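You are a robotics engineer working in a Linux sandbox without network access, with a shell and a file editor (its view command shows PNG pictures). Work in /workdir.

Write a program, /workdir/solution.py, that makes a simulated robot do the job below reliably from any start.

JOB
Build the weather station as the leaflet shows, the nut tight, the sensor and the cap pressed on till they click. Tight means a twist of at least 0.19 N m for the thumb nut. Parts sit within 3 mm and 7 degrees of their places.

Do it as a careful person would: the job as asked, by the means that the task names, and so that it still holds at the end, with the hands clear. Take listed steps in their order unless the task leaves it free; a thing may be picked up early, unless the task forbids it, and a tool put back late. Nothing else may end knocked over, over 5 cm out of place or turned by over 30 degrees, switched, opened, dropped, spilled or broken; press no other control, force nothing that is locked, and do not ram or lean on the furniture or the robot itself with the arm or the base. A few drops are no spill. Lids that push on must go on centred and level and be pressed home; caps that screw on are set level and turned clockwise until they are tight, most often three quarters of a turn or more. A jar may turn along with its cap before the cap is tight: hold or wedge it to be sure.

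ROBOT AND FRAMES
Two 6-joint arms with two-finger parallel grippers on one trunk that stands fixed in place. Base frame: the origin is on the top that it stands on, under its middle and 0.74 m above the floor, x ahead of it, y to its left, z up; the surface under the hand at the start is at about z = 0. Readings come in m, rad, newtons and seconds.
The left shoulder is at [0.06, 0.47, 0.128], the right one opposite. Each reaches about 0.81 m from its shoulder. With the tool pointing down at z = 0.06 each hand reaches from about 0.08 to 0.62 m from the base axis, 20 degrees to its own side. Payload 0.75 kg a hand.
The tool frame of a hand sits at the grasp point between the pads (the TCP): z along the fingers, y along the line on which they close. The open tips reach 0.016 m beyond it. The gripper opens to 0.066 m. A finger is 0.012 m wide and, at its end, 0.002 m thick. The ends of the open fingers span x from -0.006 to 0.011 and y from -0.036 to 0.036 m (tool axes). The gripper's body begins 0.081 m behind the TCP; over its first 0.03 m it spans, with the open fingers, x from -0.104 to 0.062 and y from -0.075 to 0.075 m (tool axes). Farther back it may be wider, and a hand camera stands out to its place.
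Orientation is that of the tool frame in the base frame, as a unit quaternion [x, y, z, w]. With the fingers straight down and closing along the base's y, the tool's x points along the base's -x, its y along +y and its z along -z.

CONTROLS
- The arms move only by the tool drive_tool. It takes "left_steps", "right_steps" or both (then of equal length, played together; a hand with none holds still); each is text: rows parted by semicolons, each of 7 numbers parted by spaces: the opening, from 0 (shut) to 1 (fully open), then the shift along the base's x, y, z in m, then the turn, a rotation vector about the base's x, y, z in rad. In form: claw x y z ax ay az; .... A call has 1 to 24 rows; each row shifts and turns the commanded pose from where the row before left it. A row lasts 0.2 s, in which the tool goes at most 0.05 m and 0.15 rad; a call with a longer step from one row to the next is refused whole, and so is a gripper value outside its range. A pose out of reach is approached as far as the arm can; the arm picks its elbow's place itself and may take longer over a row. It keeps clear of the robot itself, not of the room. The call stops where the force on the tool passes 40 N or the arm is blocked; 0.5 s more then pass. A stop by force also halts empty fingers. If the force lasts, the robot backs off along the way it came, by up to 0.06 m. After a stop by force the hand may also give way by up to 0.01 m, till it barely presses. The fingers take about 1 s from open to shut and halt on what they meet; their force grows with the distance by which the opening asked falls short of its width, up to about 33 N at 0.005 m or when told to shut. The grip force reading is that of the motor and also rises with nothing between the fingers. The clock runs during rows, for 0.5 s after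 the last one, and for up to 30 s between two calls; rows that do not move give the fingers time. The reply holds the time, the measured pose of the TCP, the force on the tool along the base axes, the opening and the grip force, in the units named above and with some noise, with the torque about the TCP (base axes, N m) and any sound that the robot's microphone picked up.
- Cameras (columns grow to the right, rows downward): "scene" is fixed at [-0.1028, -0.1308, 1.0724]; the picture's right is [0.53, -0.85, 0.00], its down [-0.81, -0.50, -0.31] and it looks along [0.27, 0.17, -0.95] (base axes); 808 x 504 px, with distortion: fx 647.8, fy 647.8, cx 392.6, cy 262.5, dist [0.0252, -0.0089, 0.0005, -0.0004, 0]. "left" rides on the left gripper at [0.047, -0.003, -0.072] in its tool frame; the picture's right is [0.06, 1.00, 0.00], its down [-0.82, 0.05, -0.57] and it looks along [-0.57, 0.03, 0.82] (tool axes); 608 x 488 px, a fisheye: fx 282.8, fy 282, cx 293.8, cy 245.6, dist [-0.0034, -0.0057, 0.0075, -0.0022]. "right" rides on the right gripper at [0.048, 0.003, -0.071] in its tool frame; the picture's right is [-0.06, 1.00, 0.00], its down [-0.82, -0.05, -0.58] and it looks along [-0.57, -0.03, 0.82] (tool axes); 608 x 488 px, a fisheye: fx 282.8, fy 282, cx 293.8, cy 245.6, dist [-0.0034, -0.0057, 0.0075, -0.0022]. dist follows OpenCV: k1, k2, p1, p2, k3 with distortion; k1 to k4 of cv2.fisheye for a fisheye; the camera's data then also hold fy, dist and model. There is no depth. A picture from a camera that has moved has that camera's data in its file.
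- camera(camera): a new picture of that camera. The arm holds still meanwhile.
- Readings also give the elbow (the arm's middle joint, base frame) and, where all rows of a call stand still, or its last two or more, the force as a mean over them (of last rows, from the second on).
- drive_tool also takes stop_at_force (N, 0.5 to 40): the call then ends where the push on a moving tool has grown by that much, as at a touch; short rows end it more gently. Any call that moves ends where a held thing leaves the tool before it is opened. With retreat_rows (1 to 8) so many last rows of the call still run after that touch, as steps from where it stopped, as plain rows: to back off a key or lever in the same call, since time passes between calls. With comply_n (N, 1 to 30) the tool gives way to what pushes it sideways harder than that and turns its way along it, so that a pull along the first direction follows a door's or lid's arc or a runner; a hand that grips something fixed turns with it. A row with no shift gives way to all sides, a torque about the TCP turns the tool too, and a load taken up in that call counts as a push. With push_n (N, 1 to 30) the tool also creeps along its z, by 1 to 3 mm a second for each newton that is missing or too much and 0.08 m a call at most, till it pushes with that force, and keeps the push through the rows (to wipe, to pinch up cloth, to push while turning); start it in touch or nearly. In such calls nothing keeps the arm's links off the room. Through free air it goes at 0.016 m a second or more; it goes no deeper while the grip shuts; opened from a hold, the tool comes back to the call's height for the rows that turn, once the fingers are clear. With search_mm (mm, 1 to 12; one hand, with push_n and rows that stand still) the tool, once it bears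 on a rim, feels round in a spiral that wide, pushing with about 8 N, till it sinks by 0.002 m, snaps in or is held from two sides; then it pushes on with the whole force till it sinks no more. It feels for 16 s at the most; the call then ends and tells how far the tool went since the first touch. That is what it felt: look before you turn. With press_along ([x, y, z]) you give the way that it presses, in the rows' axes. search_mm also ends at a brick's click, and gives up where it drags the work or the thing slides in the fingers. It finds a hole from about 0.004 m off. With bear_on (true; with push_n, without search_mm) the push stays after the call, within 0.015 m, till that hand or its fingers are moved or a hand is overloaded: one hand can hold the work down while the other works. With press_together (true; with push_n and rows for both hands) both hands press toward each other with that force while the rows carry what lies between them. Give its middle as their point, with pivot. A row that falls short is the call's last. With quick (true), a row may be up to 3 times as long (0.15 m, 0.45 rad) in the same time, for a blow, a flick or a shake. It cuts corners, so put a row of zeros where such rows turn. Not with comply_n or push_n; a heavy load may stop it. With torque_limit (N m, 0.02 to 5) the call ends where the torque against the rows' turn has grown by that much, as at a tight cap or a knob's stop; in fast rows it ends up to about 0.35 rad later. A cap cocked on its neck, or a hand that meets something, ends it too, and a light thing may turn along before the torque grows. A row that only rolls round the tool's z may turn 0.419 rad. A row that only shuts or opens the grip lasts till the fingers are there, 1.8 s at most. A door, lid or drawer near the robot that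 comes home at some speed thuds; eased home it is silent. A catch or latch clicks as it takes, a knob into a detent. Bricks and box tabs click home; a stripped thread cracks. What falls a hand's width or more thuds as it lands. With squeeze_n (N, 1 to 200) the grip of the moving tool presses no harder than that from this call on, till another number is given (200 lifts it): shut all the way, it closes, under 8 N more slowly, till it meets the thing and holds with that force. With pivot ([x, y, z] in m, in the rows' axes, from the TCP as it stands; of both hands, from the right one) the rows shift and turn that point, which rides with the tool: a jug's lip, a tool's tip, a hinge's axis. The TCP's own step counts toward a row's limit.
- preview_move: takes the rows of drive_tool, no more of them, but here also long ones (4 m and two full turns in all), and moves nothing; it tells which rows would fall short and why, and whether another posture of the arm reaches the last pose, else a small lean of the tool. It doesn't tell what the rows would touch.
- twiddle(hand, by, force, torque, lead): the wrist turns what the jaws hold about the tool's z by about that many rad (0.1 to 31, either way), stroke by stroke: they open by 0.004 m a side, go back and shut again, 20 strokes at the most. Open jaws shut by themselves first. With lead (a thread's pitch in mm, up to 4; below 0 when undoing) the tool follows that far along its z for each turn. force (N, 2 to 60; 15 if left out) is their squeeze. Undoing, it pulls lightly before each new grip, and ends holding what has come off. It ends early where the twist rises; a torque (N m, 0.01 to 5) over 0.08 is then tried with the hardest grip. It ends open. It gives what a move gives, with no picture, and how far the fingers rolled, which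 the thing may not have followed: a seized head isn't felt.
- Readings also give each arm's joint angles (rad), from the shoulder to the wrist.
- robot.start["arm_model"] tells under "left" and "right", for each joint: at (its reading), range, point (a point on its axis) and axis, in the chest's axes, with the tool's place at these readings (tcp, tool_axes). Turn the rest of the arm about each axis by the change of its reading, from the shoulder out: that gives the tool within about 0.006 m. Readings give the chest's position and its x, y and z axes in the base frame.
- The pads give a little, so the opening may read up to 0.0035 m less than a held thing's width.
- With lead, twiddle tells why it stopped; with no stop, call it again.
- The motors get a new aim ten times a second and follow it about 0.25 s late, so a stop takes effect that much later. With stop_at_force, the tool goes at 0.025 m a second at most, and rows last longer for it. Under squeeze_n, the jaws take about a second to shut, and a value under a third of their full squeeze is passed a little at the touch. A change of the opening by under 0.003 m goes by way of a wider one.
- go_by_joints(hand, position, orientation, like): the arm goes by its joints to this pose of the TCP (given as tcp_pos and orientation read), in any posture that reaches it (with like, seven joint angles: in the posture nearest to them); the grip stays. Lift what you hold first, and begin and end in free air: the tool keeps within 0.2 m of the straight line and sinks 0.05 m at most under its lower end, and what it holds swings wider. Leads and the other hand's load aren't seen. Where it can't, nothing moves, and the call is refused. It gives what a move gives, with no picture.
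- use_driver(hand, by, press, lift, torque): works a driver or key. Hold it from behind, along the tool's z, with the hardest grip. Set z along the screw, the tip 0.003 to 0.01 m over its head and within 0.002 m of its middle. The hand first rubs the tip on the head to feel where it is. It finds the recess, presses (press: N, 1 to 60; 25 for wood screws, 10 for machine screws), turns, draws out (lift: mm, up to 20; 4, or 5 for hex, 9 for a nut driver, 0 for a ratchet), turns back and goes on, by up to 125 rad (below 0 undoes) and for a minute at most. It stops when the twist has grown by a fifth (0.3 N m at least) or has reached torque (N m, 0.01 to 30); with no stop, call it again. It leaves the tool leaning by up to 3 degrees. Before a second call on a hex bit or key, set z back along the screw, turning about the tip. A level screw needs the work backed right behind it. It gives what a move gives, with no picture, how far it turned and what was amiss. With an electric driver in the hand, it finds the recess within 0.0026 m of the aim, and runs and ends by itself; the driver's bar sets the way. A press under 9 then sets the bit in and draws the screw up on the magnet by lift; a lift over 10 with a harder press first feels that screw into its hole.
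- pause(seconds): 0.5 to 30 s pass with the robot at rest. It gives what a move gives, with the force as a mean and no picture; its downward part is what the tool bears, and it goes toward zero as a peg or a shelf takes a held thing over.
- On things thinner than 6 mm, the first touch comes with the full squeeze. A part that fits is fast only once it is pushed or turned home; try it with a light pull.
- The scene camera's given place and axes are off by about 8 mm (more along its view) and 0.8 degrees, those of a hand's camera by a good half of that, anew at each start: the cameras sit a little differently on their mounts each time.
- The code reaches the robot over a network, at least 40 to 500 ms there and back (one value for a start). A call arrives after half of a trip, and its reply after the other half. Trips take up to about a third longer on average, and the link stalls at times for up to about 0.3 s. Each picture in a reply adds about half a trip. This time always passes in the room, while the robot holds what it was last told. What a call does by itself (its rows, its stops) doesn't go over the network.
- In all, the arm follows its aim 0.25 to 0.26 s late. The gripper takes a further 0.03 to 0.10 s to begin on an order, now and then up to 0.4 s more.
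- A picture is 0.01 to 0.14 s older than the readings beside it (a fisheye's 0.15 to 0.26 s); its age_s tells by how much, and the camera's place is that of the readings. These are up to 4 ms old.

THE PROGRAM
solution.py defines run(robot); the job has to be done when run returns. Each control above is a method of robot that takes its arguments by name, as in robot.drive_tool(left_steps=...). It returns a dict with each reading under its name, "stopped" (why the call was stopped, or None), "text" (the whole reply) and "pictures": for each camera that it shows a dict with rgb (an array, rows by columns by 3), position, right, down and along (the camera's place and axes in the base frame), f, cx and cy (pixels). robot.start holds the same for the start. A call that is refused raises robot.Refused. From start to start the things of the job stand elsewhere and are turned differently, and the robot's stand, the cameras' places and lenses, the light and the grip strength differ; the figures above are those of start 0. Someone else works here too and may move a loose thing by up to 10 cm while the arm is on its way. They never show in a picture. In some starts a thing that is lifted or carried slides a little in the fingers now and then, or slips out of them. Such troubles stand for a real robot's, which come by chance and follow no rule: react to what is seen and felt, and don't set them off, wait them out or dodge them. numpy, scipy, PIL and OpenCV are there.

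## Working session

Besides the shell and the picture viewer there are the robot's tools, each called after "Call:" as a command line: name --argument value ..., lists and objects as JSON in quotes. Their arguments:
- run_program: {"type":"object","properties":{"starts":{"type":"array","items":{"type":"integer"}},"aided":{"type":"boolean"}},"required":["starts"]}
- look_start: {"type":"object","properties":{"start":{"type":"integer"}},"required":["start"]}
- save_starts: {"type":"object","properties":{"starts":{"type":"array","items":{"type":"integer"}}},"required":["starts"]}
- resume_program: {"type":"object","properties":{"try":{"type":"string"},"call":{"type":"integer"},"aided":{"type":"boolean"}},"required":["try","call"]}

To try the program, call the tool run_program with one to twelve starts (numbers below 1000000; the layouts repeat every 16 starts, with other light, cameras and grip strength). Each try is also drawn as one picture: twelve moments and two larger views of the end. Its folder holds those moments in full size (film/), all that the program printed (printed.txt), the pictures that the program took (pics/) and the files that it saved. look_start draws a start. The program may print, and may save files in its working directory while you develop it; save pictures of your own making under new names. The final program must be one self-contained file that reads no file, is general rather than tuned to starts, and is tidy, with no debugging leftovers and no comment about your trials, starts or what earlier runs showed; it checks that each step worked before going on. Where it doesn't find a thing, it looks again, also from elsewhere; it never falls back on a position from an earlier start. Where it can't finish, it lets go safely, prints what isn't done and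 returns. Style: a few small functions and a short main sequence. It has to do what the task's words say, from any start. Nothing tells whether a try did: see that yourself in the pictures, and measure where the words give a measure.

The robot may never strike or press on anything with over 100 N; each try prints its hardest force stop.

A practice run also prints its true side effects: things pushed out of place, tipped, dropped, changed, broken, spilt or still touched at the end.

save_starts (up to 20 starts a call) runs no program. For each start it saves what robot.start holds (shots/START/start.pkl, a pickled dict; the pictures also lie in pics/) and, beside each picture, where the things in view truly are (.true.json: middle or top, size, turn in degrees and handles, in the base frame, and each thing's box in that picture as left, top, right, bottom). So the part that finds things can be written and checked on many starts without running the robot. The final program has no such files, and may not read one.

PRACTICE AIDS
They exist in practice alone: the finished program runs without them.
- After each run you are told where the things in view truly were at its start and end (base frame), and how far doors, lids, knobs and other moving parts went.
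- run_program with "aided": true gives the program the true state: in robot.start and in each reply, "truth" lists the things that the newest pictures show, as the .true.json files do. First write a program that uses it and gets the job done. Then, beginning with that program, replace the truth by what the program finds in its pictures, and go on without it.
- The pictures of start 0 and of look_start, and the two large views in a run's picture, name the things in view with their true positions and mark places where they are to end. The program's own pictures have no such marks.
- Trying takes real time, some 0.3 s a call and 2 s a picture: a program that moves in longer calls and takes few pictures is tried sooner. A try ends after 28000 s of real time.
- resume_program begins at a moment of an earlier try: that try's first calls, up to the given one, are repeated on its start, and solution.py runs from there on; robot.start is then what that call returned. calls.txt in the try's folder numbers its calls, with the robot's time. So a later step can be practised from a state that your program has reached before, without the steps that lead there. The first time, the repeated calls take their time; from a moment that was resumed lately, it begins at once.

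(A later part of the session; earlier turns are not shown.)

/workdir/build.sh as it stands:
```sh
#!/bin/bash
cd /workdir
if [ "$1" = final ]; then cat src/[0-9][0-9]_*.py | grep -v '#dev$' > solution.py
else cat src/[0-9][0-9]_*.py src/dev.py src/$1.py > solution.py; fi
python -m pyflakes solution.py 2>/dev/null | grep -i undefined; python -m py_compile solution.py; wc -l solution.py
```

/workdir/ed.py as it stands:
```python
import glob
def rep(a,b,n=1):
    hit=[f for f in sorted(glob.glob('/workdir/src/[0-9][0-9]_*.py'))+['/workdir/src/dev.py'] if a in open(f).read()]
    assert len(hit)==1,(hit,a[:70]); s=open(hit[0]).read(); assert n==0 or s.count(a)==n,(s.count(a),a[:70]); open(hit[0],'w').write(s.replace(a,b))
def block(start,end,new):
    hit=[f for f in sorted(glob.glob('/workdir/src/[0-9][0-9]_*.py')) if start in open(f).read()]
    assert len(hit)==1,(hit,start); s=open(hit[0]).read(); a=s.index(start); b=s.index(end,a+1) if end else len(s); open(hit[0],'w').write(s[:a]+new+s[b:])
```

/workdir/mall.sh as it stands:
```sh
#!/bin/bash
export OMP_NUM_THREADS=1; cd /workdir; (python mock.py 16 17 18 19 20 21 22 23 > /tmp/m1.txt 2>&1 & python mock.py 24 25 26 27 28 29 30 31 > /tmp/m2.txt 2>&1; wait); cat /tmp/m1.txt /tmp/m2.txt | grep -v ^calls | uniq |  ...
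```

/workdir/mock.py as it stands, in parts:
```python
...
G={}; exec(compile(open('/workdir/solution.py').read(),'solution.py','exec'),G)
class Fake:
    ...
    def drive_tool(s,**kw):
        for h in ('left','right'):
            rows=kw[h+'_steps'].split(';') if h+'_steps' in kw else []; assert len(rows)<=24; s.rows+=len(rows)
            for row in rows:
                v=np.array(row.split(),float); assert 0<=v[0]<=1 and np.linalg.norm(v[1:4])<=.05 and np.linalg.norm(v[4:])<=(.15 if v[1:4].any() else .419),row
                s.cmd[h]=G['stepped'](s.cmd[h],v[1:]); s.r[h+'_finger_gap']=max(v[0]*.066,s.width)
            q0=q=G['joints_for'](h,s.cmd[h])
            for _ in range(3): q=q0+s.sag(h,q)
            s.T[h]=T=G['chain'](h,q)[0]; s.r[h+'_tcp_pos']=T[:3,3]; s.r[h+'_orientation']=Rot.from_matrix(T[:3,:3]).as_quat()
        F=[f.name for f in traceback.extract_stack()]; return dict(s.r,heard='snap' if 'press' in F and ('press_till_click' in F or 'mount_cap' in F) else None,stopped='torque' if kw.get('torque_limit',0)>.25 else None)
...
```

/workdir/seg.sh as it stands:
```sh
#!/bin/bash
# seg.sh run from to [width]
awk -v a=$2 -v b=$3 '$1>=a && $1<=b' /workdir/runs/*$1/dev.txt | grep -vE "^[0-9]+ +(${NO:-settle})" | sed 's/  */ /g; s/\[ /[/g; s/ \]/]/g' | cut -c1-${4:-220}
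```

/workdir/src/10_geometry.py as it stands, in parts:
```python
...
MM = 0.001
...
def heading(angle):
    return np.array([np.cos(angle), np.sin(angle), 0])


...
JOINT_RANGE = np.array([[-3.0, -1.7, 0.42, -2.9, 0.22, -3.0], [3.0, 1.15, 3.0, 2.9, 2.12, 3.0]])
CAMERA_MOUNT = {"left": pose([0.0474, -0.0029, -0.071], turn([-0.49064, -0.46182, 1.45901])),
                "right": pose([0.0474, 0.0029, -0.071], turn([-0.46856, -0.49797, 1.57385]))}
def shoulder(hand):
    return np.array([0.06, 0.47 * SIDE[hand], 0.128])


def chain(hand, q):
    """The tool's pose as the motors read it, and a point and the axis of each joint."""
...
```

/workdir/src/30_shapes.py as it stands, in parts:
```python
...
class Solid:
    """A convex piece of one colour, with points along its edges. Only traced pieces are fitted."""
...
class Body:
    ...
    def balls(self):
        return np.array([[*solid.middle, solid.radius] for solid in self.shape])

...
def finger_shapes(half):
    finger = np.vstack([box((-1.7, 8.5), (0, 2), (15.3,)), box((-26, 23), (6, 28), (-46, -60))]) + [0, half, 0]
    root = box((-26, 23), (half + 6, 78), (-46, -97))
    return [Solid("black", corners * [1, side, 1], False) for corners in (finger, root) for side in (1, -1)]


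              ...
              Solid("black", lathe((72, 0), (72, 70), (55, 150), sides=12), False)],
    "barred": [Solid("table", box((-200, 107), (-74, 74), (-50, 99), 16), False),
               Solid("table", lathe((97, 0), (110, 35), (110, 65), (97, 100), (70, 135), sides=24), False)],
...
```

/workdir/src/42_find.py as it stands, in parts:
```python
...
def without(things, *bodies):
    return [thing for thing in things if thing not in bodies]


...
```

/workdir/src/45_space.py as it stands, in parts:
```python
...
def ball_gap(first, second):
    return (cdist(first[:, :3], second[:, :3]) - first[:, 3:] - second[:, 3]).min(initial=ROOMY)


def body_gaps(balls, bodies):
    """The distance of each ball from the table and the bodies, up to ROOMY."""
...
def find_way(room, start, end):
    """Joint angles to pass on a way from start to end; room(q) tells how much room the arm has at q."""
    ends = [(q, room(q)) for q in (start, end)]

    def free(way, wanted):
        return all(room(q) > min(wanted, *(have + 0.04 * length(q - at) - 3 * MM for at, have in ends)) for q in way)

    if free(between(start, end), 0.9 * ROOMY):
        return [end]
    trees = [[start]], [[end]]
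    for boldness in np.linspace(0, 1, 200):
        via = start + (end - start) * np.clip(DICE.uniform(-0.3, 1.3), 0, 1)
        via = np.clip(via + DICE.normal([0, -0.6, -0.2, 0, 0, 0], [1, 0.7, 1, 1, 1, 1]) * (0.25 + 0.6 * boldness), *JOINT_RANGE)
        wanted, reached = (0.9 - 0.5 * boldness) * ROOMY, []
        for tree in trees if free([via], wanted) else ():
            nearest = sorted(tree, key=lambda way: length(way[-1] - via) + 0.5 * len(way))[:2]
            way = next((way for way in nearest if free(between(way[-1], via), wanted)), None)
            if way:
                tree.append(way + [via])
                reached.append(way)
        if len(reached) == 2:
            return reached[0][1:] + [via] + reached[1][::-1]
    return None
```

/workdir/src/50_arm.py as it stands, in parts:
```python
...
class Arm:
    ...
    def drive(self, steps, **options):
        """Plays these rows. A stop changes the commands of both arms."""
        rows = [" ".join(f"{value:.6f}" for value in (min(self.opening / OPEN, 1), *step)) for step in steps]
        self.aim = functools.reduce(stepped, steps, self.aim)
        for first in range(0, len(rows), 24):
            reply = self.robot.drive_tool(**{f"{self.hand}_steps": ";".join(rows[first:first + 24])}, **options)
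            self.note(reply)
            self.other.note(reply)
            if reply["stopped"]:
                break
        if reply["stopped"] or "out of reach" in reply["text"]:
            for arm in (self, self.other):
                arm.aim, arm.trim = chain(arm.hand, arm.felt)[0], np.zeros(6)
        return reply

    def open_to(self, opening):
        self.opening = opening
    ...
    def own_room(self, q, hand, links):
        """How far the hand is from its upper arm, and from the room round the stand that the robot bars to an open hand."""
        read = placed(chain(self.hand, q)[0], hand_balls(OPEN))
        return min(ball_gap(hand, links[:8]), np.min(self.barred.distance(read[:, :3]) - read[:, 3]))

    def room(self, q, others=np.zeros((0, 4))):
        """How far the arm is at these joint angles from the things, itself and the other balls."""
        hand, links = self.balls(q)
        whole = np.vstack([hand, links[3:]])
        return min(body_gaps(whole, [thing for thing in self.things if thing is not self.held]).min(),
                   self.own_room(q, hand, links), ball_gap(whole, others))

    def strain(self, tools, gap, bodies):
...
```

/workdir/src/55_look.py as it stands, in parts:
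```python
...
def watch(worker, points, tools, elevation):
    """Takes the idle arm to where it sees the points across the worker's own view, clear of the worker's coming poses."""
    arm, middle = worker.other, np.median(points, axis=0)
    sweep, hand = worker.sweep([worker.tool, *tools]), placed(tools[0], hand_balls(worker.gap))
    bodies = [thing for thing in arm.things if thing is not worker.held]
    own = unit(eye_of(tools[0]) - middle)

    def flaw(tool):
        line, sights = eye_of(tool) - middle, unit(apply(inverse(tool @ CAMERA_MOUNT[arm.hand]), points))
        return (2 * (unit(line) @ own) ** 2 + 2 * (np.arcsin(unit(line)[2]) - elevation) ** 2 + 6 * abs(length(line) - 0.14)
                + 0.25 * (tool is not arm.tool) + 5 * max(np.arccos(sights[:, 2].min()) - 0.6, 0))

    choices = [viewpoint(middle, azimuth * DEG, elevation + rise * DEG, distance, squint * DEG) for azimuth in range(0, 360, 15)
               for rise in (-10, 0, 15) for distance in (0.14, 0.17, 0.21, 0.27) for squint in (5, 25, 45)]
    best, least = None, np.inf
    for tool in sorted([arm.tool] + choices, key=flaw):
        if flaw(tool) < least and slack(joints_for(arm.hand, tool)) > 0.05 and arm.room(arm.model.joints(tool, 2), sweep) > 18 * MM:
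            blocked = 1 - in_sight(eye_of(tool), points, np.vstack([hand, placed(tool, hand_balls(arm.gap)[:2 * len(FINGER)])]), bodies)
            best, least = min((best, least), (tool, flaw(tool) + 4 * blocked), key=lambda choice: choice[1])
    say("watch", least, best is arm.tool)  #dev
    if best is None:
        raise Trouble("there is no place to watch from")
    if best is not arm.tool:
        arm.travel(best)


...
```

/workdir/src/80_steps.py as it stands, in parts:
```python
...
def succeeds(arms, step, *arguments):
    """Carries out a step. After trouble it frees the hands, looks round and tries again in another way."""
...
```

```bash
cd /workdir && python - <<'E'
from ed import *
rep('''(0.25 + 0.6 * boldness), *JOINT_RANGE)''','''(0.25 + 0.6 * boldness), *EASY_RANGE)''')
rep('''CAMERA_MOUNT = {"left"''','''EASY_RANGE = JOINT_RANGE + [[0.2], [-0.2]]
CAMERA_MOUNT = {"left"''')
rep('''        """How far the arm is at these joint angles from the things, itself and the other balls."""
        hand, links = self.balls(q)
        whole = np.vstack([hand, links[3:]])
        return min(body_gaps(whole, [thing for thing in self.things if thing is not self.held]).min(),
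                   self.own_room(q, hand, links), ball_gap(whole, others))
''','''        """How far the arm is at these joint angles from the things, the other balls, itself and the axis of its stand."""
        hand, links = self.balls(q)
        whole, wrist = np.vstack([hand, links[3:]]), chain(self.hand, q)[1][3] - shoulder(self.hand)
        return min(body_gaps(whole, without(self.things, self.held)).min(), ball_gap(whole, others),
                   self.own_room(q, hand, links), wrist @ heading(q[0]) - 40 * MM)
''')
rep('''            if reply["stopped"]:
                break
        if reply["stopped"] or "out of reach" in reply["text"]:
            for arm in (self, self.other):
                arm.aim, arm.trim = chain(arm.hand, arm.felt)[0], np.zeros(6)
        return reply
''','''            if reply["stopped"] or "out of reach" in reply["text"]:
                for arm in (self, self.other):
                    arm.aim, arm.trim = chain(arm.hand, arm.felt)[0], np.zeros(6)
                break
        return reply
''')
rep('''bodies = [thing for thing in arm.things if thing is not worker.held]''','''bodies = without(arm.things, worker.held)''')
rep('''return [Solid("black", corners * [1, side, 1], False)''','''return [Solid("dark", corners * [1, side, 1], False)''')
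import re
s=open('src/30_shapes.py').read(); a=s.index('    "post":'); b=s.index('    "barred"'); s=s[:a]+s[a:b].replace('"black"','"dark"')+s[b:]; open('src/30_shapes.py','w').write(s)
s=open('mock.py').read()
s=s.replace("s.cmd[h]=G['stepped'](s.cmd[h],v[1:]);","qa=G['joints_for'](h,s.cmd[h]); s.cmd[h]=G['stepped'](s.cmd[h],v[1:]); qb=G['joints_for'](h,s.cmd[h])\n                if abs(qa-qb).max()>.7 or G['slack'](qb)<-.1: print('!!',h,qa.round(2),qb.round(2),end=' ')\n               ")
open('mock.py','w').write(s)
E
./build.sh f; ./mall.sh | sed 's/lou [lr] [0-9.]*, //g; s/\(roo\|nut\|bea\|hub\) [lr] 0.[0-9], //g'
```

```text
1829 solution.py
-- 16 foo r 2.9, sen r 0.6, cap l 0.0, cup r 2.8, cup r 3.5, rot r 4.0, cup r 3.4, left 0 cpu=37
-- 17 foo l 6.5, sen r 0.6, cap l 0.0, cup r 1.2, rot l 4.8, cup r 4.6, cup l 0.5, cup l 1.2, left 0 cpu=81
-- 18 foo l 2.2, sen r 1.0, cap r 0.3, cup r 2.2, rot l 2.1, cup r 1.9, cup r 0.2, rot l 1.6, cup r 1.2, left 0 cpu=124
-- 19 foo r 4.7, sen l 0.2, cap r 0.0, cup r 1.3, rot r 1.8, cup r 1.5, rot r 3.5, cup r 3.0, left 0 cpu=160
-- 20 sen r 0.0, foo l 0.7, sen r 0.3, cap l 0.0, cup l 1.2, rot l 1.9, cup r 1.8, cup r 0.9, rot l 1.4, cup r 1.2, left 0 cpu=202
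-- 21 foo l 2.1, sen l 0.0, sen l 0.1, roo l 1.0, cap r 0.3, cup r 1.4, cup l 2.5, rot l 2.7, cup r 2.4, left 0 cpu=241
-- 22 foo l 2.2, sen r 0.5, cap l 0.0, cup r 1.3, rot l 1.4, cup r 1.2, rot l 1.6, cup r 1.2, left 0 cpu=279
-- 23 foo r 2.9, sen r 1.0, cap r 0.0, cup r 1.8, cup l 2.2, rot l 3.0, cup r 2.7, left 0 cpu=314
-- 24 foo r 3.5, sen r 2.6, cap r 2.5, cap r 0.0, cup r 1.2, cup l 1.2, cup r 0.2, rot r 1.6, cup r 1.2, left 0 cpu=51
-- 25 sen r 7.5, foo r 3.8, sen r 1.7, cap r 0.0, cup r 1.9, cup l 2.6, cup r 4.7, left 0 cpu=92
-- 26 sen r 0.6, cap r 0.0, rot l 3.7, cup r 3.6, rot l 3.8, cup r 3.8, cup r 0.2, rot l 1.7, cup r 1.2, left 0 cpu=131
-- 27 foo l 3.9, sen l 0.5, roo l 1.2, cap r 0.0, cup r 1.2, cup l 1.2, rot l 1.6, cup r 1.2, left 0 cpu=167
-- 28 foo l 3.2, sen r 0.9, cap l 0.0, cup r 1.2, cup r 0.3, rot l 1.5, cup r 1.2, cup r 0.5, rot l 1.6, cup r 1.2, left 0 cpu=213
-- 29 sen l 0.6, cap l 0.0, cup r 1.5, rot l 2.2, cup l 2.1, rot l 3.1, cup r 2.9, left 0 cpu=248
-- 30 foo l 4.6, sen r 0.1, cap l 0.0, rot l 1.5, cup r 1.5, cup l 4.7, rot l 3.4, cup r 3.3, left 0 cpu=285
-- 31 sen r 0.0, sen r 0.1, roo l 1.9, hub r 2.3, cap l 0.0, cup r 1.9, rot l 1.8, cup r 1.6, rot l 4.1, cup r 3.9, left 0 cpu=321
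```

```bash
cd /workdir && rm -rf src_bak3; cp -r src src_bak3
cat > rep.sh <<'E'
#!/bin/bash
# rep.sh 033 : troubles and odd texts per run
for d in /workdir/runs/$1_*; do echo "${d##*start}: $(tail -1 $d/printed.txt) $(grep -h 'TEXT' $d/dev.txt | grep -o 'heard: [a-z ]*' | sed 's/heard: \(a \)\?//' | cut -c1-14 | tr '\n' ',')"
grep -h "TROUBLE\|out of reach\|its limit at" $d/dev.txt | grep -v torque | sed 's/\[.succeeds.,//; s/,//g; s/TEXT drive_tool//; s/out of reach approached as far as the arm can//; s/(the readings are[^)]*); the commanded pose is now the measured one//' | tr -d "'" | cut -c1-170 | sed 's/^/    /'; done
E
chmod +x rep.sh; ./rep.sh 030 | head -5
```

```text
32: left 0 t=1910 cpu=275 snap,pop,snap,snap,
    500  {} stopped in row 7 (right hand): the force on the tool passed its limit at 40 N 
    691 TROUBLE stopped in row 5 (right hand): the held thing left the tool; the commanded pose is now the measured one  mount_cup put_on bring choose lay_out carry slide fol
    822 TROUBLE the fingers missed the cup  mount_cup put_on bring choose lay_out take]
33: left 2 t=2340 cpu=338 snap,pop,snap,snap,
```

Call:
run_program --starts '[57,56,63,60,48,49,50,51,52,53,54,58]'

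```text
start 57: the program ran to its end; ended at 2150 s after 934 calls; force stops 0; side effects: none; picture: runs/033_start57/film.png
truly, at the start (base frame, m): mast foot middle [0.135, 0.003, 0.086], turned 72.0 degrees; louvre dish middle [0.104, 0.16, 0.008], turned 21.0 degrees; louvre dish middle [0.103, 0.352, 0.008], turned -97.0 degrees; louvre dish middle [0.26, 0.094, 0.008], turned 172.0 degrees; louvre dish middle [0.311, 0.301, 0.008], turned -128.0 degrees; roof dish middle [0.212, 0.198, 0.008], turned -36.0 degrees; ball bearing middle [0.207, -0.2, 0.021], turned -90.0 degrees; rotor hub middle [0.194, -0.279, 0.022], turned -136.0 degrees; wind cup middle [0.031, -0.216, 0.008], turned -131.0 degrees; wind cup middle [0.333, -0.166, 0.011], turned 1.0 degrees; wind cup middle [0.322, -0.041, 0.008], turned 53.0 degrees; humidity sensor middle [0.182, -0.395, 0.005], turned 154.0 degrees; thumb nut middle [0.162, -0.101, 0.007], turned -104.0 degrees; mast cap middle [0.444, -0.336, 0.012], turned -39.0 degrees; leaflet middle [0.519, 0.066, 0.133], turned -94.0 degrees; parts board middle [0.245, -0.245, 0.014], turned -90.0 degrees
truly, at the end (base frame, m): mast foot middle [0.186, 0.025, 0.086], turned 36.0 degrees; louvre dish middle [0.186, 0.025, 0.052], turned -178.0 degrees; louvre dish middle [0.186, 0.025, 0.1], turned 171.0 degrees; louvre dish middle [0.186, 0.025, 0.068], turned 126.0 degrees; louvre dish middle [0.186, 0.025, 0.084], turned 171.0 degrees; roof dish middle [0.187, 0.025, 0.116], turned -52.0 degrees; rotor hub middle [0.187, 0.025, 0.151], turned -167.0 degrees; wind cup middle [0.214, -0.01, 0.166], turned -47.0 degrees; wind cup middle [0.142, 0.019, 0.166], turned -167.0 degrees; wind cup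 middle [0.204, 0.066, 0.166], turned 73.0 degrees; humidity sensor middle [0.197, 0.01, 0.029], turned 36.0 degrees; mast cap middle [0.186, 0.025, 0.176], turned -3.0 degrees; parts board middle [0.245, -0.245, 0.014], turned -90.0 degrees; leaflet middle [0.519, 0.066, 0.133], turned -94.0 degrees
Trouble: the fingers cannot get at the sensor
Trouble: no hand can bring the sensor to its place
left 0 t=2150 cpu=433

start 56: the program ran to its end; ended at 915 s after 432 calls; force stops 0; side effects: none; picture: runs/033_start56/film.png
truly, at the start (base frame, m): mast foot middle [0.291, -0.004, 0.086], turned 103.0 degrees; louvre dish middle [0.228, 0.343, 0.008], turned 38.0 degrees; louvre dish middle [0.316, 0.346, 0.008], turned 0.0 degrees; louvre dish middle [0.367, 0.187, 0.008], turned -149.0 degrees; louvre dish middle [0.092, 0.194, 0.008], turned 77.0 degrees; roof dish middle [0.273, 0.114, 0.008], turned 67.0 degrees; ball bearing middle [0.257, -0.2, 0.021], turned -90.0 degrees; rotor hub middle [0.173, -0.153, 0.011], turned 163.0 degrees; wind cup middle [0.09, 0.096, 0.008], turned 122.0 degrees; wind cup middle [0.246, -0.306, 0.018], turned -7.0 degrees; wind cup middle [0.414, -0.219, 0.008], turned 43.0 degrees; humidity sensor middle [0.371, -0.396, 0.01], turned -71.0 degrees; thumb nut middle [0.285, -0.334, 0.018], turned -169.0 degrees; mast cap middle [0.175, -0.422, 0.012], turned -156.0 degrees; leaflet middle [0.548, -0.102, 0.133], turned -87.0 degrees; parts board middle [0.295, -0.245, 0.014], turned -90.0 degrees
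truly, at the end (base frame, m): mast foot middle [0.186, 0.001, 0.086], turned 45.0 degrees; louvre dish middle [0.228, 0.343, 0.008], turned 38.0 degrees; louvre dish middle [0.316, 0.346, 0.008], turned 0.0 degrees; louvre dish middle [0.367, 0.187, 0.008], turned -149.0 degrees; louvre dish middle [0.092, 0.194, 0.008], turned 77.0 degrees; roof dish middle [0.273, 0.114, 0.008], turned 67.0 degrees; ball bearing middle [0.257, -0.2, 0.021], turned -90.0 degrees; rotor hub middle [0.173, -0.153, 0.011], turned 163.0 degrees; wind cup middle [0.09, 0.096, 0.008], turned 122.0 degrees; wind cup middle [0.246, -0.306, 0.018], turned -7.0 degrees; wind cup middle [0.414, -0.219, 0.008], turned 43.0 degrees; humidity sensor middle [0.255, 0.079, 0.005], turned 153.0 degrees; thumb nut middle [0.285, -0.334, 0.018], turned -169.0 degrees; mast cap middle [0.175, -0.422, 0.012], turned -156.0 degrees; parts board middle [0.295, -0.245, 0.014], turned -90.0 degrees; leaflet middle [0.548, -0.102, 0.133], turned -87.0 degrees
Trouble: the right arm did not get where it was sent
Trouble: the right arm did not get where it was sent
Trouble: no hand can bring the sensor to its place
Trouble: the right arm did not get where it was sent
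Trouble: the right arm did not get where it was sent
Trouble: the right arm did not get where it was sent
Trouble: the right arm did not get where it was sent
Trouble: the right arm did not get where it was sent
Trouble: the right arm did not get where it was sent
Trouble: the right arm did not get where it was sent
Trouble: the right arm did not get where it was sent
Trouble: the right arm did not get where it was sent
left 13 t=915 cpu=113

start 63: the program ran to its end; ended at 2043 s after 944 calls; force stops 0; side effects: none; picture: runs/033_start63/film.png
truly, at the start (base frame, m): mast foot middle [0.179, 0.04, 0.086], turned 32.0 degrees; louvre dish middle [0.307, 0.297, 0.008], turned -129.0 degrees; louvre dish middle [0.065, 0.209, 0.008], turned -144.0 degrees; louvre dish middle [0.294, 0.141, 0.008], turned 82.0 degrees; louvre dish middle [0.299, -0.007, 0.008], turned -28.0 degrees; roof dish middle [0.067, 0.316, 0.008], turned 65.0 degrees; ball bearing middle [0.207, -0.15, 0.021], turned -90.0 degrees; rotor hub middle [0.157, -0.327, 0.017], turned 55.0 degrees; wind cup middle [0.392, -0.177, 0.008], turned 97.0 degrees; wind cup middle [0.029, -0.092, 0.008], turned 137.0 degrees; wind cup middle [0.255, -0.199, 0.019], turned 146.0 degrees; humidity sensor middle [0.293, -0.156, 0.021], turned 58.0 degrees; thumb nut middle [0.33, -0.294, 0.01], turned 165.0 degrees; mast cap middle [0.368, 0.174, 0.012], turned -95.0 degrees; leaflet middle [0.539, 0.077, 0.133], turned -86.0 degrees; parts board middle [0.245, -0.195, 0.014], turned -90.0 degrees
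truly, at the end (base frame, m): mast foot middle [0.18, 0.041, 0.086], turned 32.0 degrees; louvre dish middle [0.18, 0.04, 0.084], turned 40.0 degrees; louvre dish middle [0.18, 0.04, 0.068], turned 40.0 degrees; louvre dish middle [0.18, 0.04, 0.052], turned 53.0 degrees; louvre dish middle [0.18, 0.041, 0.1], turned 7.0 degrees; roof dish middle [0.18, 0.04, 0.116], turned -156.0 degrees; ball bearing middle [0.206, -0.15, 0.021], turned -91.0 degrees; rotor hub middle [0.155, -0.327, 0.017], turned 57.0 degrees; wind cup middle [0.392, -0.177, 0.008], turned 97.0 degrees; wind cup middle [0.029, -0.092, 0.008], turned 137.0 degrees; wind cup middle [0.253, -0.2, 0.019], turned 146.0 degrees; humidity sensor middle [0.19, 0.025, 0.029], turned 31.0 degrees; thumb nut middle [0.18, 0.041, 0.131], turned 121.0 degrees; mast cap middle [0.368, 0.174, 0.012], turned -95.0 degrees; parts board middle [0.244, -0.195, 0.014], turned -91.0 degrees; leaflet middle [0.539, 0.077, 0.133], turned -86.0 degrees
Trouble: stopped in row 10 (right hand): the held thing left the tool; the commanded pose is now the measured one
Trouble: the nut does not sit in its place
Trouble: no nut is to be seen
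Trouble: no nut is to be seen
Trouble: no nut is to be seen
Trouble: no nut is to be seen
left 7 t=2043 cpu=218

start 60: the program ran to its end; ended at 1894 s after 891 calls; force stops 0; side effects: none; picture: runs/033_start60/film.png
truly, at the start (base frame, m): mast foot middle [0.273, 0.107, 0.086], turned -84.0 degrees; louvre dish middle [0.391, 0.063, 0.008], turned 27.0 degrees; louvre dish middle [0.315, 0.277, 0.008], turned 19.0 degrees; louvre dish middle [0.132, 0.157, 0.008], turned 71.0 degrees; louvre dish middle [0.272, 0.415, 0.008], turned -162.0 degrees; roof dish middle [0.367, 0.393, 0.008], turned -116.0 degrees; ball bearing middle [0.208, -0.079, 0.021], turned -95.0 degrees; rotor hub middle [0.152, -0.23, 0.019], turned -146.0 degrees; wind cup middle [0.468, -0.18, 0.008], turned -46.0 degrees; wind cup middle [0.169, -0.354, 0.008], turned -97.0 degrees; wind cup middle [0.533, -0.076, 0.008], turned 66.0 degrees; humidity sensor middle [0.311, -0.156, 0.021], turned 111.0 degrees; thumb nut middle [0.429, -0.078, 0.007], turned 2.0 degrees; mast cap middle [0.393, -0.019, 0.012], turned -141.0 degrees; parts board middle [0.241, -0.127, 0.014], turned -95.0 degrees; leaflet middle [0.55, 0.19, 0.133], turned -92.0 degrees
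truly, at the end (base frame, m): mast foot middle [0.228, 0.096, 0.086], turned -50.0 degrees; louvre dish middle [0.227, 0.096, 0.1], turned -97.0 degrees; louvre dish middle [0.227, 0.096, 0.052], turned -7.0 degrees; louvre dish middle [0.227, 0.096, 0.084], turned -7.0 degrees; louvre dish middle [0.227, 0.096, 0.068], turned -97.0 degrees; roof dish middle [0.227, 0.096, 0.116], turned -137.0 degrees; rotor hub middle [0.228, 0.097, 0.151], turned -120.0 degrees; wind cup middle [0.209, 0.137, 0.166], turned 120.0 degrees; wind cup middle [0.272, 0.092, 0.166], turned 0.0 degrees; wind cup middle [0.202, 0.06, 0.166], turned -120.0 degrees; humidity sensor middle [0.213, 0.084, 0.029], turned 130.0 degrees; mast cap middle [0.228, 0.096, 0.176], turned 79.0 degrees; parts board middle [0.241, -0.127, 0.014], turned -95.0 degrees; leaflet middle [0.55, 0.19, 0.133], turned -92.0 degrees
Trouble: stopped in row 11 (right hand): the held thing left the tool; the commanded pose is now the measured one
left 0 t=1894 cpu=430

start 48: the program ran to its end; ended at 1668 s after 769 calls; force stops 0; side effects: none; picture: runs/033_start48/film.png
truly, at the start (base frame, m): mast foot middle [0.326, -0.005, 0.086], turned -7.0 degrees; louvre dish middle [0.151, 0.053, 0.008], turned -88.0 degrees; louvre dish middle [0.347, 0.098, 0.008], turned -177.0 degrees; louvre dish middle [0.126, 0.343, 0.008], turned 65.0 degrees; louvre dish middle [0.154, 0.197, 0.008], turned -105.0 degrees; roof dish middle [0.386, 0.27, 0.008], turned 175.0 degrees; ball bearing middle [0.257, -0.2, 0.021], turned -90.0 degrees; rotor hub middle [0.351, -0.411, 0.011], turned -23.0 degrees; wind cup middle [0.415, -0.176, 0.008], turned 55.0 degrees; wind cup middle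 [0.454, -0.296, 0.008], turned -35.0 degrees; wind cup middle [0.213, -0.2, 0.011], turned 141.0 degrees; humidity sensor middle [0.416, -0.385, 0.01], turned -9.0 degrees; thumb nut middle [0.188, -0.107, 0.007], turned -167.0 degrees; mast cap middle [0.37, 0.207, 0.012], turned 0.0 degrees; parts board middle [0.295, -0.245, 0.014], turned -90.0 degrees; leaflet middle [0.567, -0.024, 0.133], turned -92.0 degrees
truly, at the end (base frame, m): mast foot middle [0.24, -0.016, 0.086], turned -13.0 degrees; louvre dish middle [0.241, -0.016, 0.084], turned 137.0 degrees; louvre dish middle [0.241, -0.016, 0.052], turned 93.0 degrees; louvre dish middle [0.241, -0.016, 0.1], turned -133.0 degrees; louvre dish middle [0.241, -0.016, 0.068], turned 138.0 degrees; roof dish middle [0.24, -0.016, 0.116], turned -138.0 degrees; rotor hub middle [0.24, -0.016, 0.151], turned 105.0 degrees; wind cup middle [0.282, -0.031, 0.166], turned -15.0 degrees; wind cup middle [0.233, 0.028, 0.166], turned 105.0 degrees; wind cup middle [0.206, -0.044, 0.166], turned -135.0 degrees; humidity sensor middle [0.236, -0.034, 0.029], turned 165.0 degrees; thumb nut middle [0.24, -0.016, 0.131], turned -10.0 degrees; mast cap middle [0.24, -0.016, 0.176], turned -137.0 degrees; parts board middle [0.295, -0.245, 0.014], turned -90.0 degrees
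left 0 t=1668 cpu=360

start 49: the program ran to its end; ended at 2011 s after 1014 calls; force stops 0; side effects: none; picture: runs/033_start49/film.png
truly, at the start (base frame, m): mast foot middle [0.308, 0.021, 0.086], turned -87.0 degrees; louvre dish middle [0.07, 0.132, 0.008], turned -28.0 degrees; louvre dish middle [0.329, 0.132, 0.008], turned 164.0 degrees; louvre dish middle [0.364, 0.256, 0.008], turned -5.0 degrees; louvre dish middle [0.183, 0.271, 0.008], turned 106.0 degrees; roof dish middle [0.338, 0.394, 0.008], turned 155.0 degrees; ball bearing middle [0.264, -0.151, 0.021], turned -90.0 degrees; rotor hub middle [0.207, -0.259, 0.017], turned -142.0 degrees; wind cup middle [0.481, -0.195, 0.008], turned 58.0 degrees; wind cup middle [0.192, 0.035, 0.008], turned 29.0 degrees; wind cup middle [0.12, -0.097, 0.008], turned 102.0 degrees; humidity sensor middle [0.395, -0.05, 0.01], turned 14.0 degrees; thumb nut middle [0.173, -0.085, 0.007], turned 1.0 degrees; mast cap middle [0.226, 0.169, 0.012], turned -102.0 degrees; parts board middle [0.302, -0.196, 0.014], turned -90.0 degrees; leaflet middle [0.546, 0.119, 0.133], turned -85.0 degrees
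truly, at the end (base frame, m): mast foot middle [0.264, 0.001, 0.086], turned -120.0 degrees; louvre dish middle [0.265, 0.001, 0.1], turned -143.0 degrees; louvre dish middle [0.264, 0.001, 0.052], turned 32.0 degrees; louvre dish middle [0.264, 0.001, 0.068], turned -124.0 degrees; louvre dish middle [0.264, 0.001, 0.084], turned -14.0 degrees; roof dish middle [0.264, 0.001, 0.116], turned 37.0 degrees; ball bearing middle [0.264, -0.151, 0.021], turned -90.0 degrees; rotor hub middle [0.209, -0.265, 0.017], turned -141.0 degrees; wind cup middle [0.481, -0.195, 0.008], turned 58.0 degrees; wind cup middle [0.192, 0.035, 0.008], turned 29.0 degrees; wind cup middle [0.12, -0.097, 0.008], turned 102.0 degrees; humidity sensor middle [0.248, 0.01, 0.029], turned -123.0 degrees; thumb nut middle [0.264, 0.001, 0.131], turned 89.0 degrees; mast cap middle [0.226, 0.169, 0.012], turned -102.0 degrees; parts board middle [0.302, -0.196, 0.014], turned -90.0 degrees; leaflet middle [0.546, 0.119, 0.133], turned -85.0 degrees
Trouble: the foot is no longer where it was
Trouble: stopped in row 12 (right hand): the held thing left the tool; the commanded pose is now the measured one
Trouble: the nut does not sit in its place
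Trouble: no nut is to be seen
Trouble: no nut is to be seen
Trouble: no nut is to be seen
Trouble: no nut is to be seen
left 7 t=2010 cpu=239

start 50: the program ran to its end; ended at 1685 s after 782 calls; force stops 1, the hardest at 40 N; side effects: none; picture: runs/033_start50/film.png
truly, at the start (base frame, m): mast foot middle [0.25, 0.007, 0.086], turned -8.0 degrees; louvre dish middle [0.145, 0.216, 0.008], turned 19.0 degrees; louvre dish middle [0.377, -0.019, 0.008], turned 172.0 degrees; louvre dish middle [0.184, 0.345, 0.008], turned -68.0 degrees; louvre dish middle [0.33, 0.187, 0.008], turned -26.0 degrees; roof dish middle [0.135, -0.01, 0.008], turned 39.0 degrees; ball bearing middle [0.257, -0.2, 0.021], turned -90.0 degrees; rotor hub middle [0.428, -0.337, 0.011], turned -165.0 degrees; wind cup middle [0.115, -0.109, 0.008], turned 118.0 degrees; wind cup middle [0.342, -0.187, 0.018], turned 169.0 degrees; wind cup middle [0.383, -0.132, 0.008], turned -48.0 degrees; humidity sensor middle [0.39, -0.266, 0.01], turned 5.0 degrees; thumb nut middle [0.178, -0.249, 0.007], turned -165.0 degrees; mast cap middle [0.367, -0.076, 0.012], turned 71.0 degrees; parts board middle [0.295, -0.245, 0.014], turned -90.0 degrees; leaflet middle [0.574, -0.056, 0.133], turned -91.0 degrees
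truly, at the end (base frame, m): mast foot middle [0.219, 0.079, 0.086], turned -33.0 degrees; louvre dish middle [0.218, 0.079, 0.068], turned -43.0 degrees; louvre dish middle [0.219, 0.079, 0.084], turned 85.0 degrees; louvre dish middle [0.219, 0.079, 0.1], turned -100.0 degrees; louvre dish middle [0.218, 0.079, 0.052], turned -88.0 degrees; roof dish middle [0.219, 0.079, 0.116], turned -90.0 degrees; rotor hub middle [0.219, 0.079, 0.151], turned -83.0 degrees; wind cup middle [0.257, 0.103, 0.166], turned 37.0 degrees; wind cup middle [0.22, 0.035, 0.166], turned -83.0 degrees; wind cup middle [0.18, 0.101, 0.166], turned 157.0 degrees; humidity sensor middle [0.208, 0.064, 0.029], turned -35.0 degrees; mast cap middle [0.219, 0.079, 0.176], turned 123.0 degrees; parts board middle [0.294, -0.246, 0.014], turned -90.0 degrees
left 0 t=1685 cpu=375

start 51: the program ran to its end; ended at 1705 s after 786 calls; force stops 0; side effects: none; picture: runs/033_start51/film.png
truly, at the start (base frame, m): mast foot middle [0.127, -0.011, 0.086], turned 92.0 degrees; louvre dish middle [0.263, 0.012, 0.008], turned -95.0 degrees; louvre dish middle [-0.003, 0.167, 0.008], turned -122.0 degrees; louvre dish middle [0.069, 0.285, 0.008], turned 107.0 degrees; louvre dish middle [0.171, 0.247, 0.008], turned 75.0 degrees; roof dish middle [0.278, 0.332, 0.008], turned -17.0 degrees; ball bearing middle [0.107, -0.2, 0.021], turned -90.0 degrees; rotor hub middle [0.151, -0.27, 0.022], turned -169.0 degrees; wind cup middle [-0.084, -0.245, 0.008], turned -152.0 degrees; wind cup middle [0.309, -0.292, 0.008], turned -83.0 degrees; wind cup middle [0.275, -0.212, 0.008], turned 17.0 degrees; humidity sensor middle [0.232, 0.065, 0.01], turned -35.0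 degrees; thumb nut middle [0.238, -0.104, 0.007], turned 120.0 degrees; mast cap middle [0.301, -0.408, 0.012], turned 121.0 degrees; leaflet middle [0.432, 0.043, 0.133], turned -96.0 degrees; parts board middle [0.145, -0.245, 0.014], turned -90.0 degrees
truly, at the end (base frame, m): mast foot middle [0.164, -0.026, 0.086], turned 67.0 degrees; louvre dish middle [0.164, -0.026, 0.1], turned 61.0 degrees; louvre dish middle [0.164, -0.026, 0.052], turned 17.0 degrees; louvre dish middle [0.164, -0.026, 0.084], turned -164.0 degrees; louvre dish middle [0.164, -0.026, 0.068], turned -164.0 degrees; roof dish middle [0.164, -0.027, 0.116], turned 114.0 degrees; rotor hub middle [0.164, -0.026, 0.151], turned -122.0 degrees; wind cup middle [0.147, 0.015, 0.166], turned 118.0 degrees; wind cup middle [0.208, -0.032, 0.166], turned -2.0 degrees; wind cup middle [0.136, -0.062, 0.166], turned -122.0 degrees; humidity sensor middle [0.181, -0.034, 0.029], turned -114.0 degrees; mast cap middle [0.164, -0.026, 0.176], turned 64.0 degrees; parts board middle [0.145, -0.245, 0.014], turned -90.0 degrees; leaflet middle [0.432, 0.043, 0.133], turned -96.0 degrees
left 0 t=1705 cpu=355

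start 52: the program ran to its end; ended at 1075 s after 544 calls; force stops 0; side effects: none; picture: runs/033_start52/film.png
truly, at the start (base frame, m): mast foot middle [0.245, 0.019, 0.086], turned -118.0 degrees; louvre dish middle [0.374, 0.327, 0.008], turned 106.0 degrees; louvre dish middle [0.278, 0.279, 0.008], turned 22.0 degrees; louvre dish middle [0.077, 0.135, 0.008], turned 167.0 degrees; louvre dish middle [0.159, 0.225, 0.008], turned 159.0 degrees; roof dish middle [0.323, 0.451, 0.008], turned -153.0 degrees; ball bearing middle [0.207, -0.15, 0.021], turned -90.0 degrees; rotor hub middle [0.155, -0.272, 0.017], turned 112.0 degrees; wind cup middle [0.375, -0.134, 0.008], turned -103.0 degrees; wind cup middle [0.384, 0.075, 0.008], turned -158.0 degrees; wind cup middle [0.068, -0.031, 0.008], turned -142.0 degrees; humidity sensor middle [0.235, -0.215, 0.021], turned -53.0 degrees; thumb nut middle [0.371, -0.281, 0.007], turned -21.0 degrees; mast cap middle [0.217, 0.16, 0.012], turned 118.0 degrees; parts board middle [0.245, -0.195, 0.014], turned -90.0 degrees; leaflet middle [0.544, 0.029, 0.133], turned -87.0 degrees
truly, at the end (base frame, m): mast foot middle [0.221, 0.041, 0.086], turned -60.0 degrees; louvre dish middle [0.374, 0.327, 0.008], turned 106.0 degrees; louvre dish middle [0.278, 0.279, 0.008], turned 22.0 degrees; louvre dish middle [0.077, 0.135, 0.008], turned 167.0 degrees; louvre dish middle [0.159, 0.225, 0.008], turned 159.0 degrees; roof dish middle [0.323, 0.451, 0.008], turned -153.0 degrees; ball bearing middle [0.207, -0.15, 0.021], turned -90.0 degrees; rotor hub middle [0.155, -0.272, 0.017], turned 112.0 degrees; wind cup middle [0.375, -0.134, 0.008], turned -103.0 degrees; wind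 cup middle [0.384, 0.075, 0.008], turned -158.0 degrees; wind cup middle [0.068, -0.031, 0.008], turned -142.0 degrees; humidity sensor middle [0.435, -0.412, 0.005], turned 157.0 degrees; thumb nut middle [0.371, -0.281, 0.007], turned -21.0 degrees; mast cap middle [0.217, 0.16, 0.012], turned 118.0 degrees; parts board middle [0.245, -0.195, 0.014], turned -90.0 degrees
Trouble: the sensor is no longer where it was
Trouble: the sensor is no longer where it was
Trouble: the fingers missed the sensor
Trouble: the fingers missed the sensor
Trouble: the fingers missed the sensor
Trouble: the fingers missed the sensor
left 13 t=1075 cpu=123

start 53: the program ran to its end; ended at 1888 s after 837 calls; force stops 0; side effects: none; picture: runs/033_start53/film.png
truly, at the start (base frame, m): mast foot middle [0.256, 0.125, 0.086], turned -85.0 degrees; louvre dish middle [0.27, 0.306, 0.008], turned 115.0 degrees; louvre dish middle [0.406, 0.034, 0.008], turned 94.0 degrees; louvre dish middle [0.35, 0.465, 0.008], turned 24.0 degrees; louvre dish middle [0.393, 0.269, 0.008], turned -9.0 degrees; roof dish middle [0.233, 0.441, 0.008], turned -125.0 degrees; ball bearing middle [0.257, -0.1, 0.021], turned -90.0 degrees; rotor hub middle [0.397, -0.246, 0.011], turned -68.0 degrees; wind cup middle [0.408, -0.078, 0.008], turned -144.0 degrees; wind cup middle [0.088, 0.099, 0.008], turned 107.0 degrees; wind cup middle [0.414, -0.373, 0.008], turned 4.0 degrees; humidity sensor middle [0.35, 0.017, 0.01], turned 79.0 degrees; thumb nut middle [0.343, 0.089, 0.007], turned 119.0 degrees; mast cap middle [0.075, -0.151, 0.012], turned -20.0 degrees; parts board middle [0.295, -0.145, 0.014], turned -90.0 degrees; leaflet middle [0.572, 0.13, 0.133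], turned -85.0 degrees
truly, at the end (base frame, m): mast foot middle [0.207, 0.091, 0.086], turned -166.0 degrees; louvre dish middle [0.207, 0.091, 0.052], turned 168.0 degrees; louvre dish middle [0.207, 0.091, 0.1], turned 148.0 degrees; louvre dish middle [0.207, 0.091, 0.084], turned -167.0 degrees; louvre dish middle [0.207, 0.091, 0.068], turned 103.0 degrees; roof dish middle [0.206, 0.091, 0.116], turned 149.0 degrees; rotor hub middle [0.207, 0.091, 0.151], turned 113.0 degrees; wind cup middle [0.176, 0.059, 0.166], turned -127.0 degrees; wind cup middle [0.25, 0.082, 0.166], turned -7.0 degrees; wind cup middle [0.193, 0.134, 0.166], turned 113.0 degrees; humidity sensor middle [0.202, 0.11, 0.029], turned -166.0 degrees; thumb nut middle [0.207, 0.091, 0.131], turned 131.0 degrees; mast cap middle [0.207, 0.091, 0.176], turned 0.0 degrees; parts board middle [0.295, -0.145, 0.014], turned -90.0 degrees; leaflet middle [0.572, 0.13, 0.133], turned -85.0 degrees
left 0 t=1888 cpu=383

start 54: the program ran to its end; ended at 1697 s after 824 calls; force stops 0; side effects: none; picture: runs/033_start54/film.png
truly, at the start (base frame, m): mast foot middle [0.24, 0.069, 0.086], turned -102.0 degrees; louvre dish middle [0.228, 0.299, 0.008], turned 156.0 degrees; louvre dish middle [0.281, 0.195, 0.008], turned 110.0 degrees; louvre dish middle [0.268, 0.418, 0.008], turned -119.0 degrees; louvre dish middle [0.427, 0.29, 0.008], turned 87.0 degrees; roof dish middle [0.125, 0.288, 0.008], turned -151.0 degrees; ball bearing middle [0.266, -0.085, 0.021], turned -87.0 degrees; rotor hub middle [0.224, -0.153, 0.019], turned 179.0 degrees; wind cup middle [0.416, -0.059, 0.008], turned 118.0 degrees; wind cup middle [0.236, -0.355, 0.008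], turned 65.0 degrees; wind cup middle [0.374, -0.372, 0.008], turned -35.0 degrees; humidity sensor middle [0.296, -0.227, 0.021], turned -63.0 degrees; thumb nut middle [0.166, -0.103, 0.007], turned 49.0 degrees; mast cap middle [0.364, 0.044, 0.012], turned 17.0 degrees; parts board middle [0.307, -0.128, 0.014], turned -87.0 degrees; leaflet middle [0.574, 0.0, 0.133], turned -91.0 degrees
truly, at the end (base frame, m): mast foot middle [0.208, 0.083, 0.086], turned -47.0 degrees; louvre dish middle [0.207, 0.083, 0.052], turned -41.0 degrees; louvre dish middle [0.207, 0.083, 0.068], turned 49.0 degrees; louvre dish middle [0.207, 0.083, 0.084], turned -131.0 degrees; louvre dish middle [0.207, 0.083, 0.1], turned 139.0 degrees; roof dish middle [0.207, 0.083, 0.116], turned -97.0 degrees; rotor hub middle [0.208, 0.084, 0.151], turned -102.0 degrees; wind cup middle [0.194, 0.041, 0.166], turned -102.0 degrees; wind cup middle [0.251, 0.093, 0.166], turned 18.0 degrees; wind cup middle [0.178, 0.117, 0.166], turned 138.0 degrees; humidity sensor middle [0.194, 0.07, 0.029], turned -48.0 degrees; mast cap middle [0.208, 0.083, 0.176], turned -31.0 degrees; parts board middle [0.307, -0.128, 0.014], turned -87.0 degrees
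left 0 t=1697 cpu=419

start 58: the program ran to its end; ended at 2014 s after 1000 calls; force stops 1, the hardest at 40 N; side effects: none; picture: runs/033_start58/film.png
truly, at the start (base frame, m): mast foot middle [0.223, 0.023, 0.086], turned 63.0 degrees; louvre dish middle [0.231, 0.142, 0.008], turned -4.0 degrees; louvre dish middle [0.34, 0.161, 0.008], turned -133.0 degrees; louvre dish middle [0.204, 0.33, 0.008], turned -90.0 degrees; louvre dish middle [0.366, 0.365, 0.008], turned 9.0 degrees; roof dish middle [0.279, 0.341, 0.008], turned 80.0 degrees; ball bearing middle [0.257, -0.15, 0.021], turned -90.0 degrees; rotor hub middle [0.411, -0.213, 0.011], turned -150.0 degrees; wind cup middle [0.336, -0.385, 0.008], turned -166.0 degrees; wind cup middle [0.442, -0.029, 0.008], turned 100.0 degrees; wind cup middle [0.226, -0.326, 0.009], turned -50.0 degrees; humidity sensor middle [0.369, -0.004, 0.01], turned -72.0 degrees; thumb nut middle [0.174, -0.192, 0.007], turned 126.0 degrees; mast cap middle [0.107, -0.145, 0.012], turned 180.0 degrees; parts board middle [0.295, -0.195, 0.014], turned -90.0 degrees; leaflet middle [0.588, -0.081, 0.133], turned -89.0 degrees
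truly, at the end (base frame, m): mast foot middle [0.224, 0.034, 0.086], turned 51.0 degrees; louvre dish middle [0.223, 0.034, 0.068], turned 71.0 degrees; louvre dish middle [0.223, 0.034, 0.084], turned -154.0 degrees; louvre dish middle [0.223, 0.034, 0.052], turned -109.0 degrees; louvre dish middle [0.223, 0.034, 0.1], turned 160.0 degrees; roof dish middle [0.223, 0.034, 0.116], turned -105.0 degrees; rotor hub middle [0.224, 0.034, 0.151], turned 18.0 degrees; wind cup middle [0.267, 0.044, 0.166], turned 18.0 degrees; wind cup middle [0.194, 0.067, 0.166], turned 138.0 degrees; wind cup middle [0.21, -0.008, 0.166], turned -102.0 degrees; humidity sensor middle [0.239, 0.023, 0.029], turned 50.0 degrees; mast cap middle [0.224, 0.034, 0.176], turned -120.0 degrees; parts board middle [0.295, -0.196, 0.014], turned -90.0 degrees
Trouble: the fingers missed the cup
left 0 t=2014 cpu=433
```

```bash
cd /workdir
./rep.sh 033 | grep -v "no nut is" | awk '!s[substr($0,10,90)]++' | cut -c1-200 | sed 's/the commanded pose is now the measured one//'; ./seg.sh 033_start56 65 110 170
```

```text
48: left 0 t=1668 cpu=360 snap,snap,
49: left 7 t=2010 cpu=239 snap,thud ,
    69 TROUBLE the foot is no longer where it was  mount_sensor put_on bring choose make_handy shift take]
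    380 TROUBLE stopped in row 12 (right hand): the held thing left the tool;   mount_nut put_on bring carry travel follow]
    478 TROUBLE the nut does not sit in its place  mount_nut put_on]
50: left 0 t=1685 cpu=375 snap,snap,
    473  {} stopped in row 7 (left hand): the force on the tool passed its limit at 40 N 
    698  {} right hand : row 6 (row 6: the arm would meet the robots body; short by 0.007 m and 0.0 rad)
    776  {} right hand : row 6 (row 6: the arm would meet the robots body; short by 0.008 m and 0.0 rad)
51: left 0 t=1705 cpu=355 snap,snap,
52: left 13 t=1075 cpu=123 
    167 TROUBLE the sensor is no longer where it was  mount_sensor put_on bring take]
    311 TROUBLE the fingers missed the sensor  mount_sensor put_on bring take]
53: left 0 t=1888 cpu=383 snap,snap,
54: left 0 t=1697 cpu=419 snap,snap,
56: left 13 t=915 cpu=113 thud,
    169 TROUBLE the right arm did not get where it was sent  mount_sensor put_on bring carry travel follow]
    171 TROUBLE the right arm did not get where it was sent  free_hand carry slide follow]
    303 TROUBLE no hand can bring the sensor to its place  mount_sensor put_on bring]
    357 TROUBLE the right arm did not get where it was sent  survey look_all_round travel follow]
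    419 TROUBLE the right arm did not get where it was sent  survey look_all_round withdraw_both withdraw follow]
    421 TROUBLE the right arm did not get where it was sent  withdraw_both withdraw follow]
57: left 0 t=2150 cpu=433 snap,snap,
    78 TROUBLE the fingers cannot get at the sensor  mount_sensor put_on bring choose lay_out take]
58: left 0 t=2014 cpu=433 snap,snap,
    552  {} stopped in row 8 (left hand): the force on the tool passed its limit at 40 N 
    874 TROUBLE the fingers missed the cup  mount_cup put_on bring choose lay_out take]
60: left 0 t=1894 cpu=430 snap,pop,snap,snap,
    666 TROUBLE stopped in row 11 (right hand): the held thing left the tool;   mount_cup put_on bring choose lay_out carry travel f
63: left 7 t=2043 cpu=218 snap,
    312 TROUBLE stopped in row 10 (right hand): the held thing left the tool;   mount_nut put_on bring carry slide follow]
    431  {} left hand : row 8 (row 8: joint 5 at its end (1 is at the shoulder); short by 0.01 m and 0.052 rad)
    626  {} left hand : row 10 (row 10: joint 5 at its end (1 is at the shoulder); short by 0.005 m and 0.035 rad)
    699  {} left hand : row 6 (row 6: joint 5 at its end (1 is at the shoulder); short by 0.004 m and 0.017 rad)
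```

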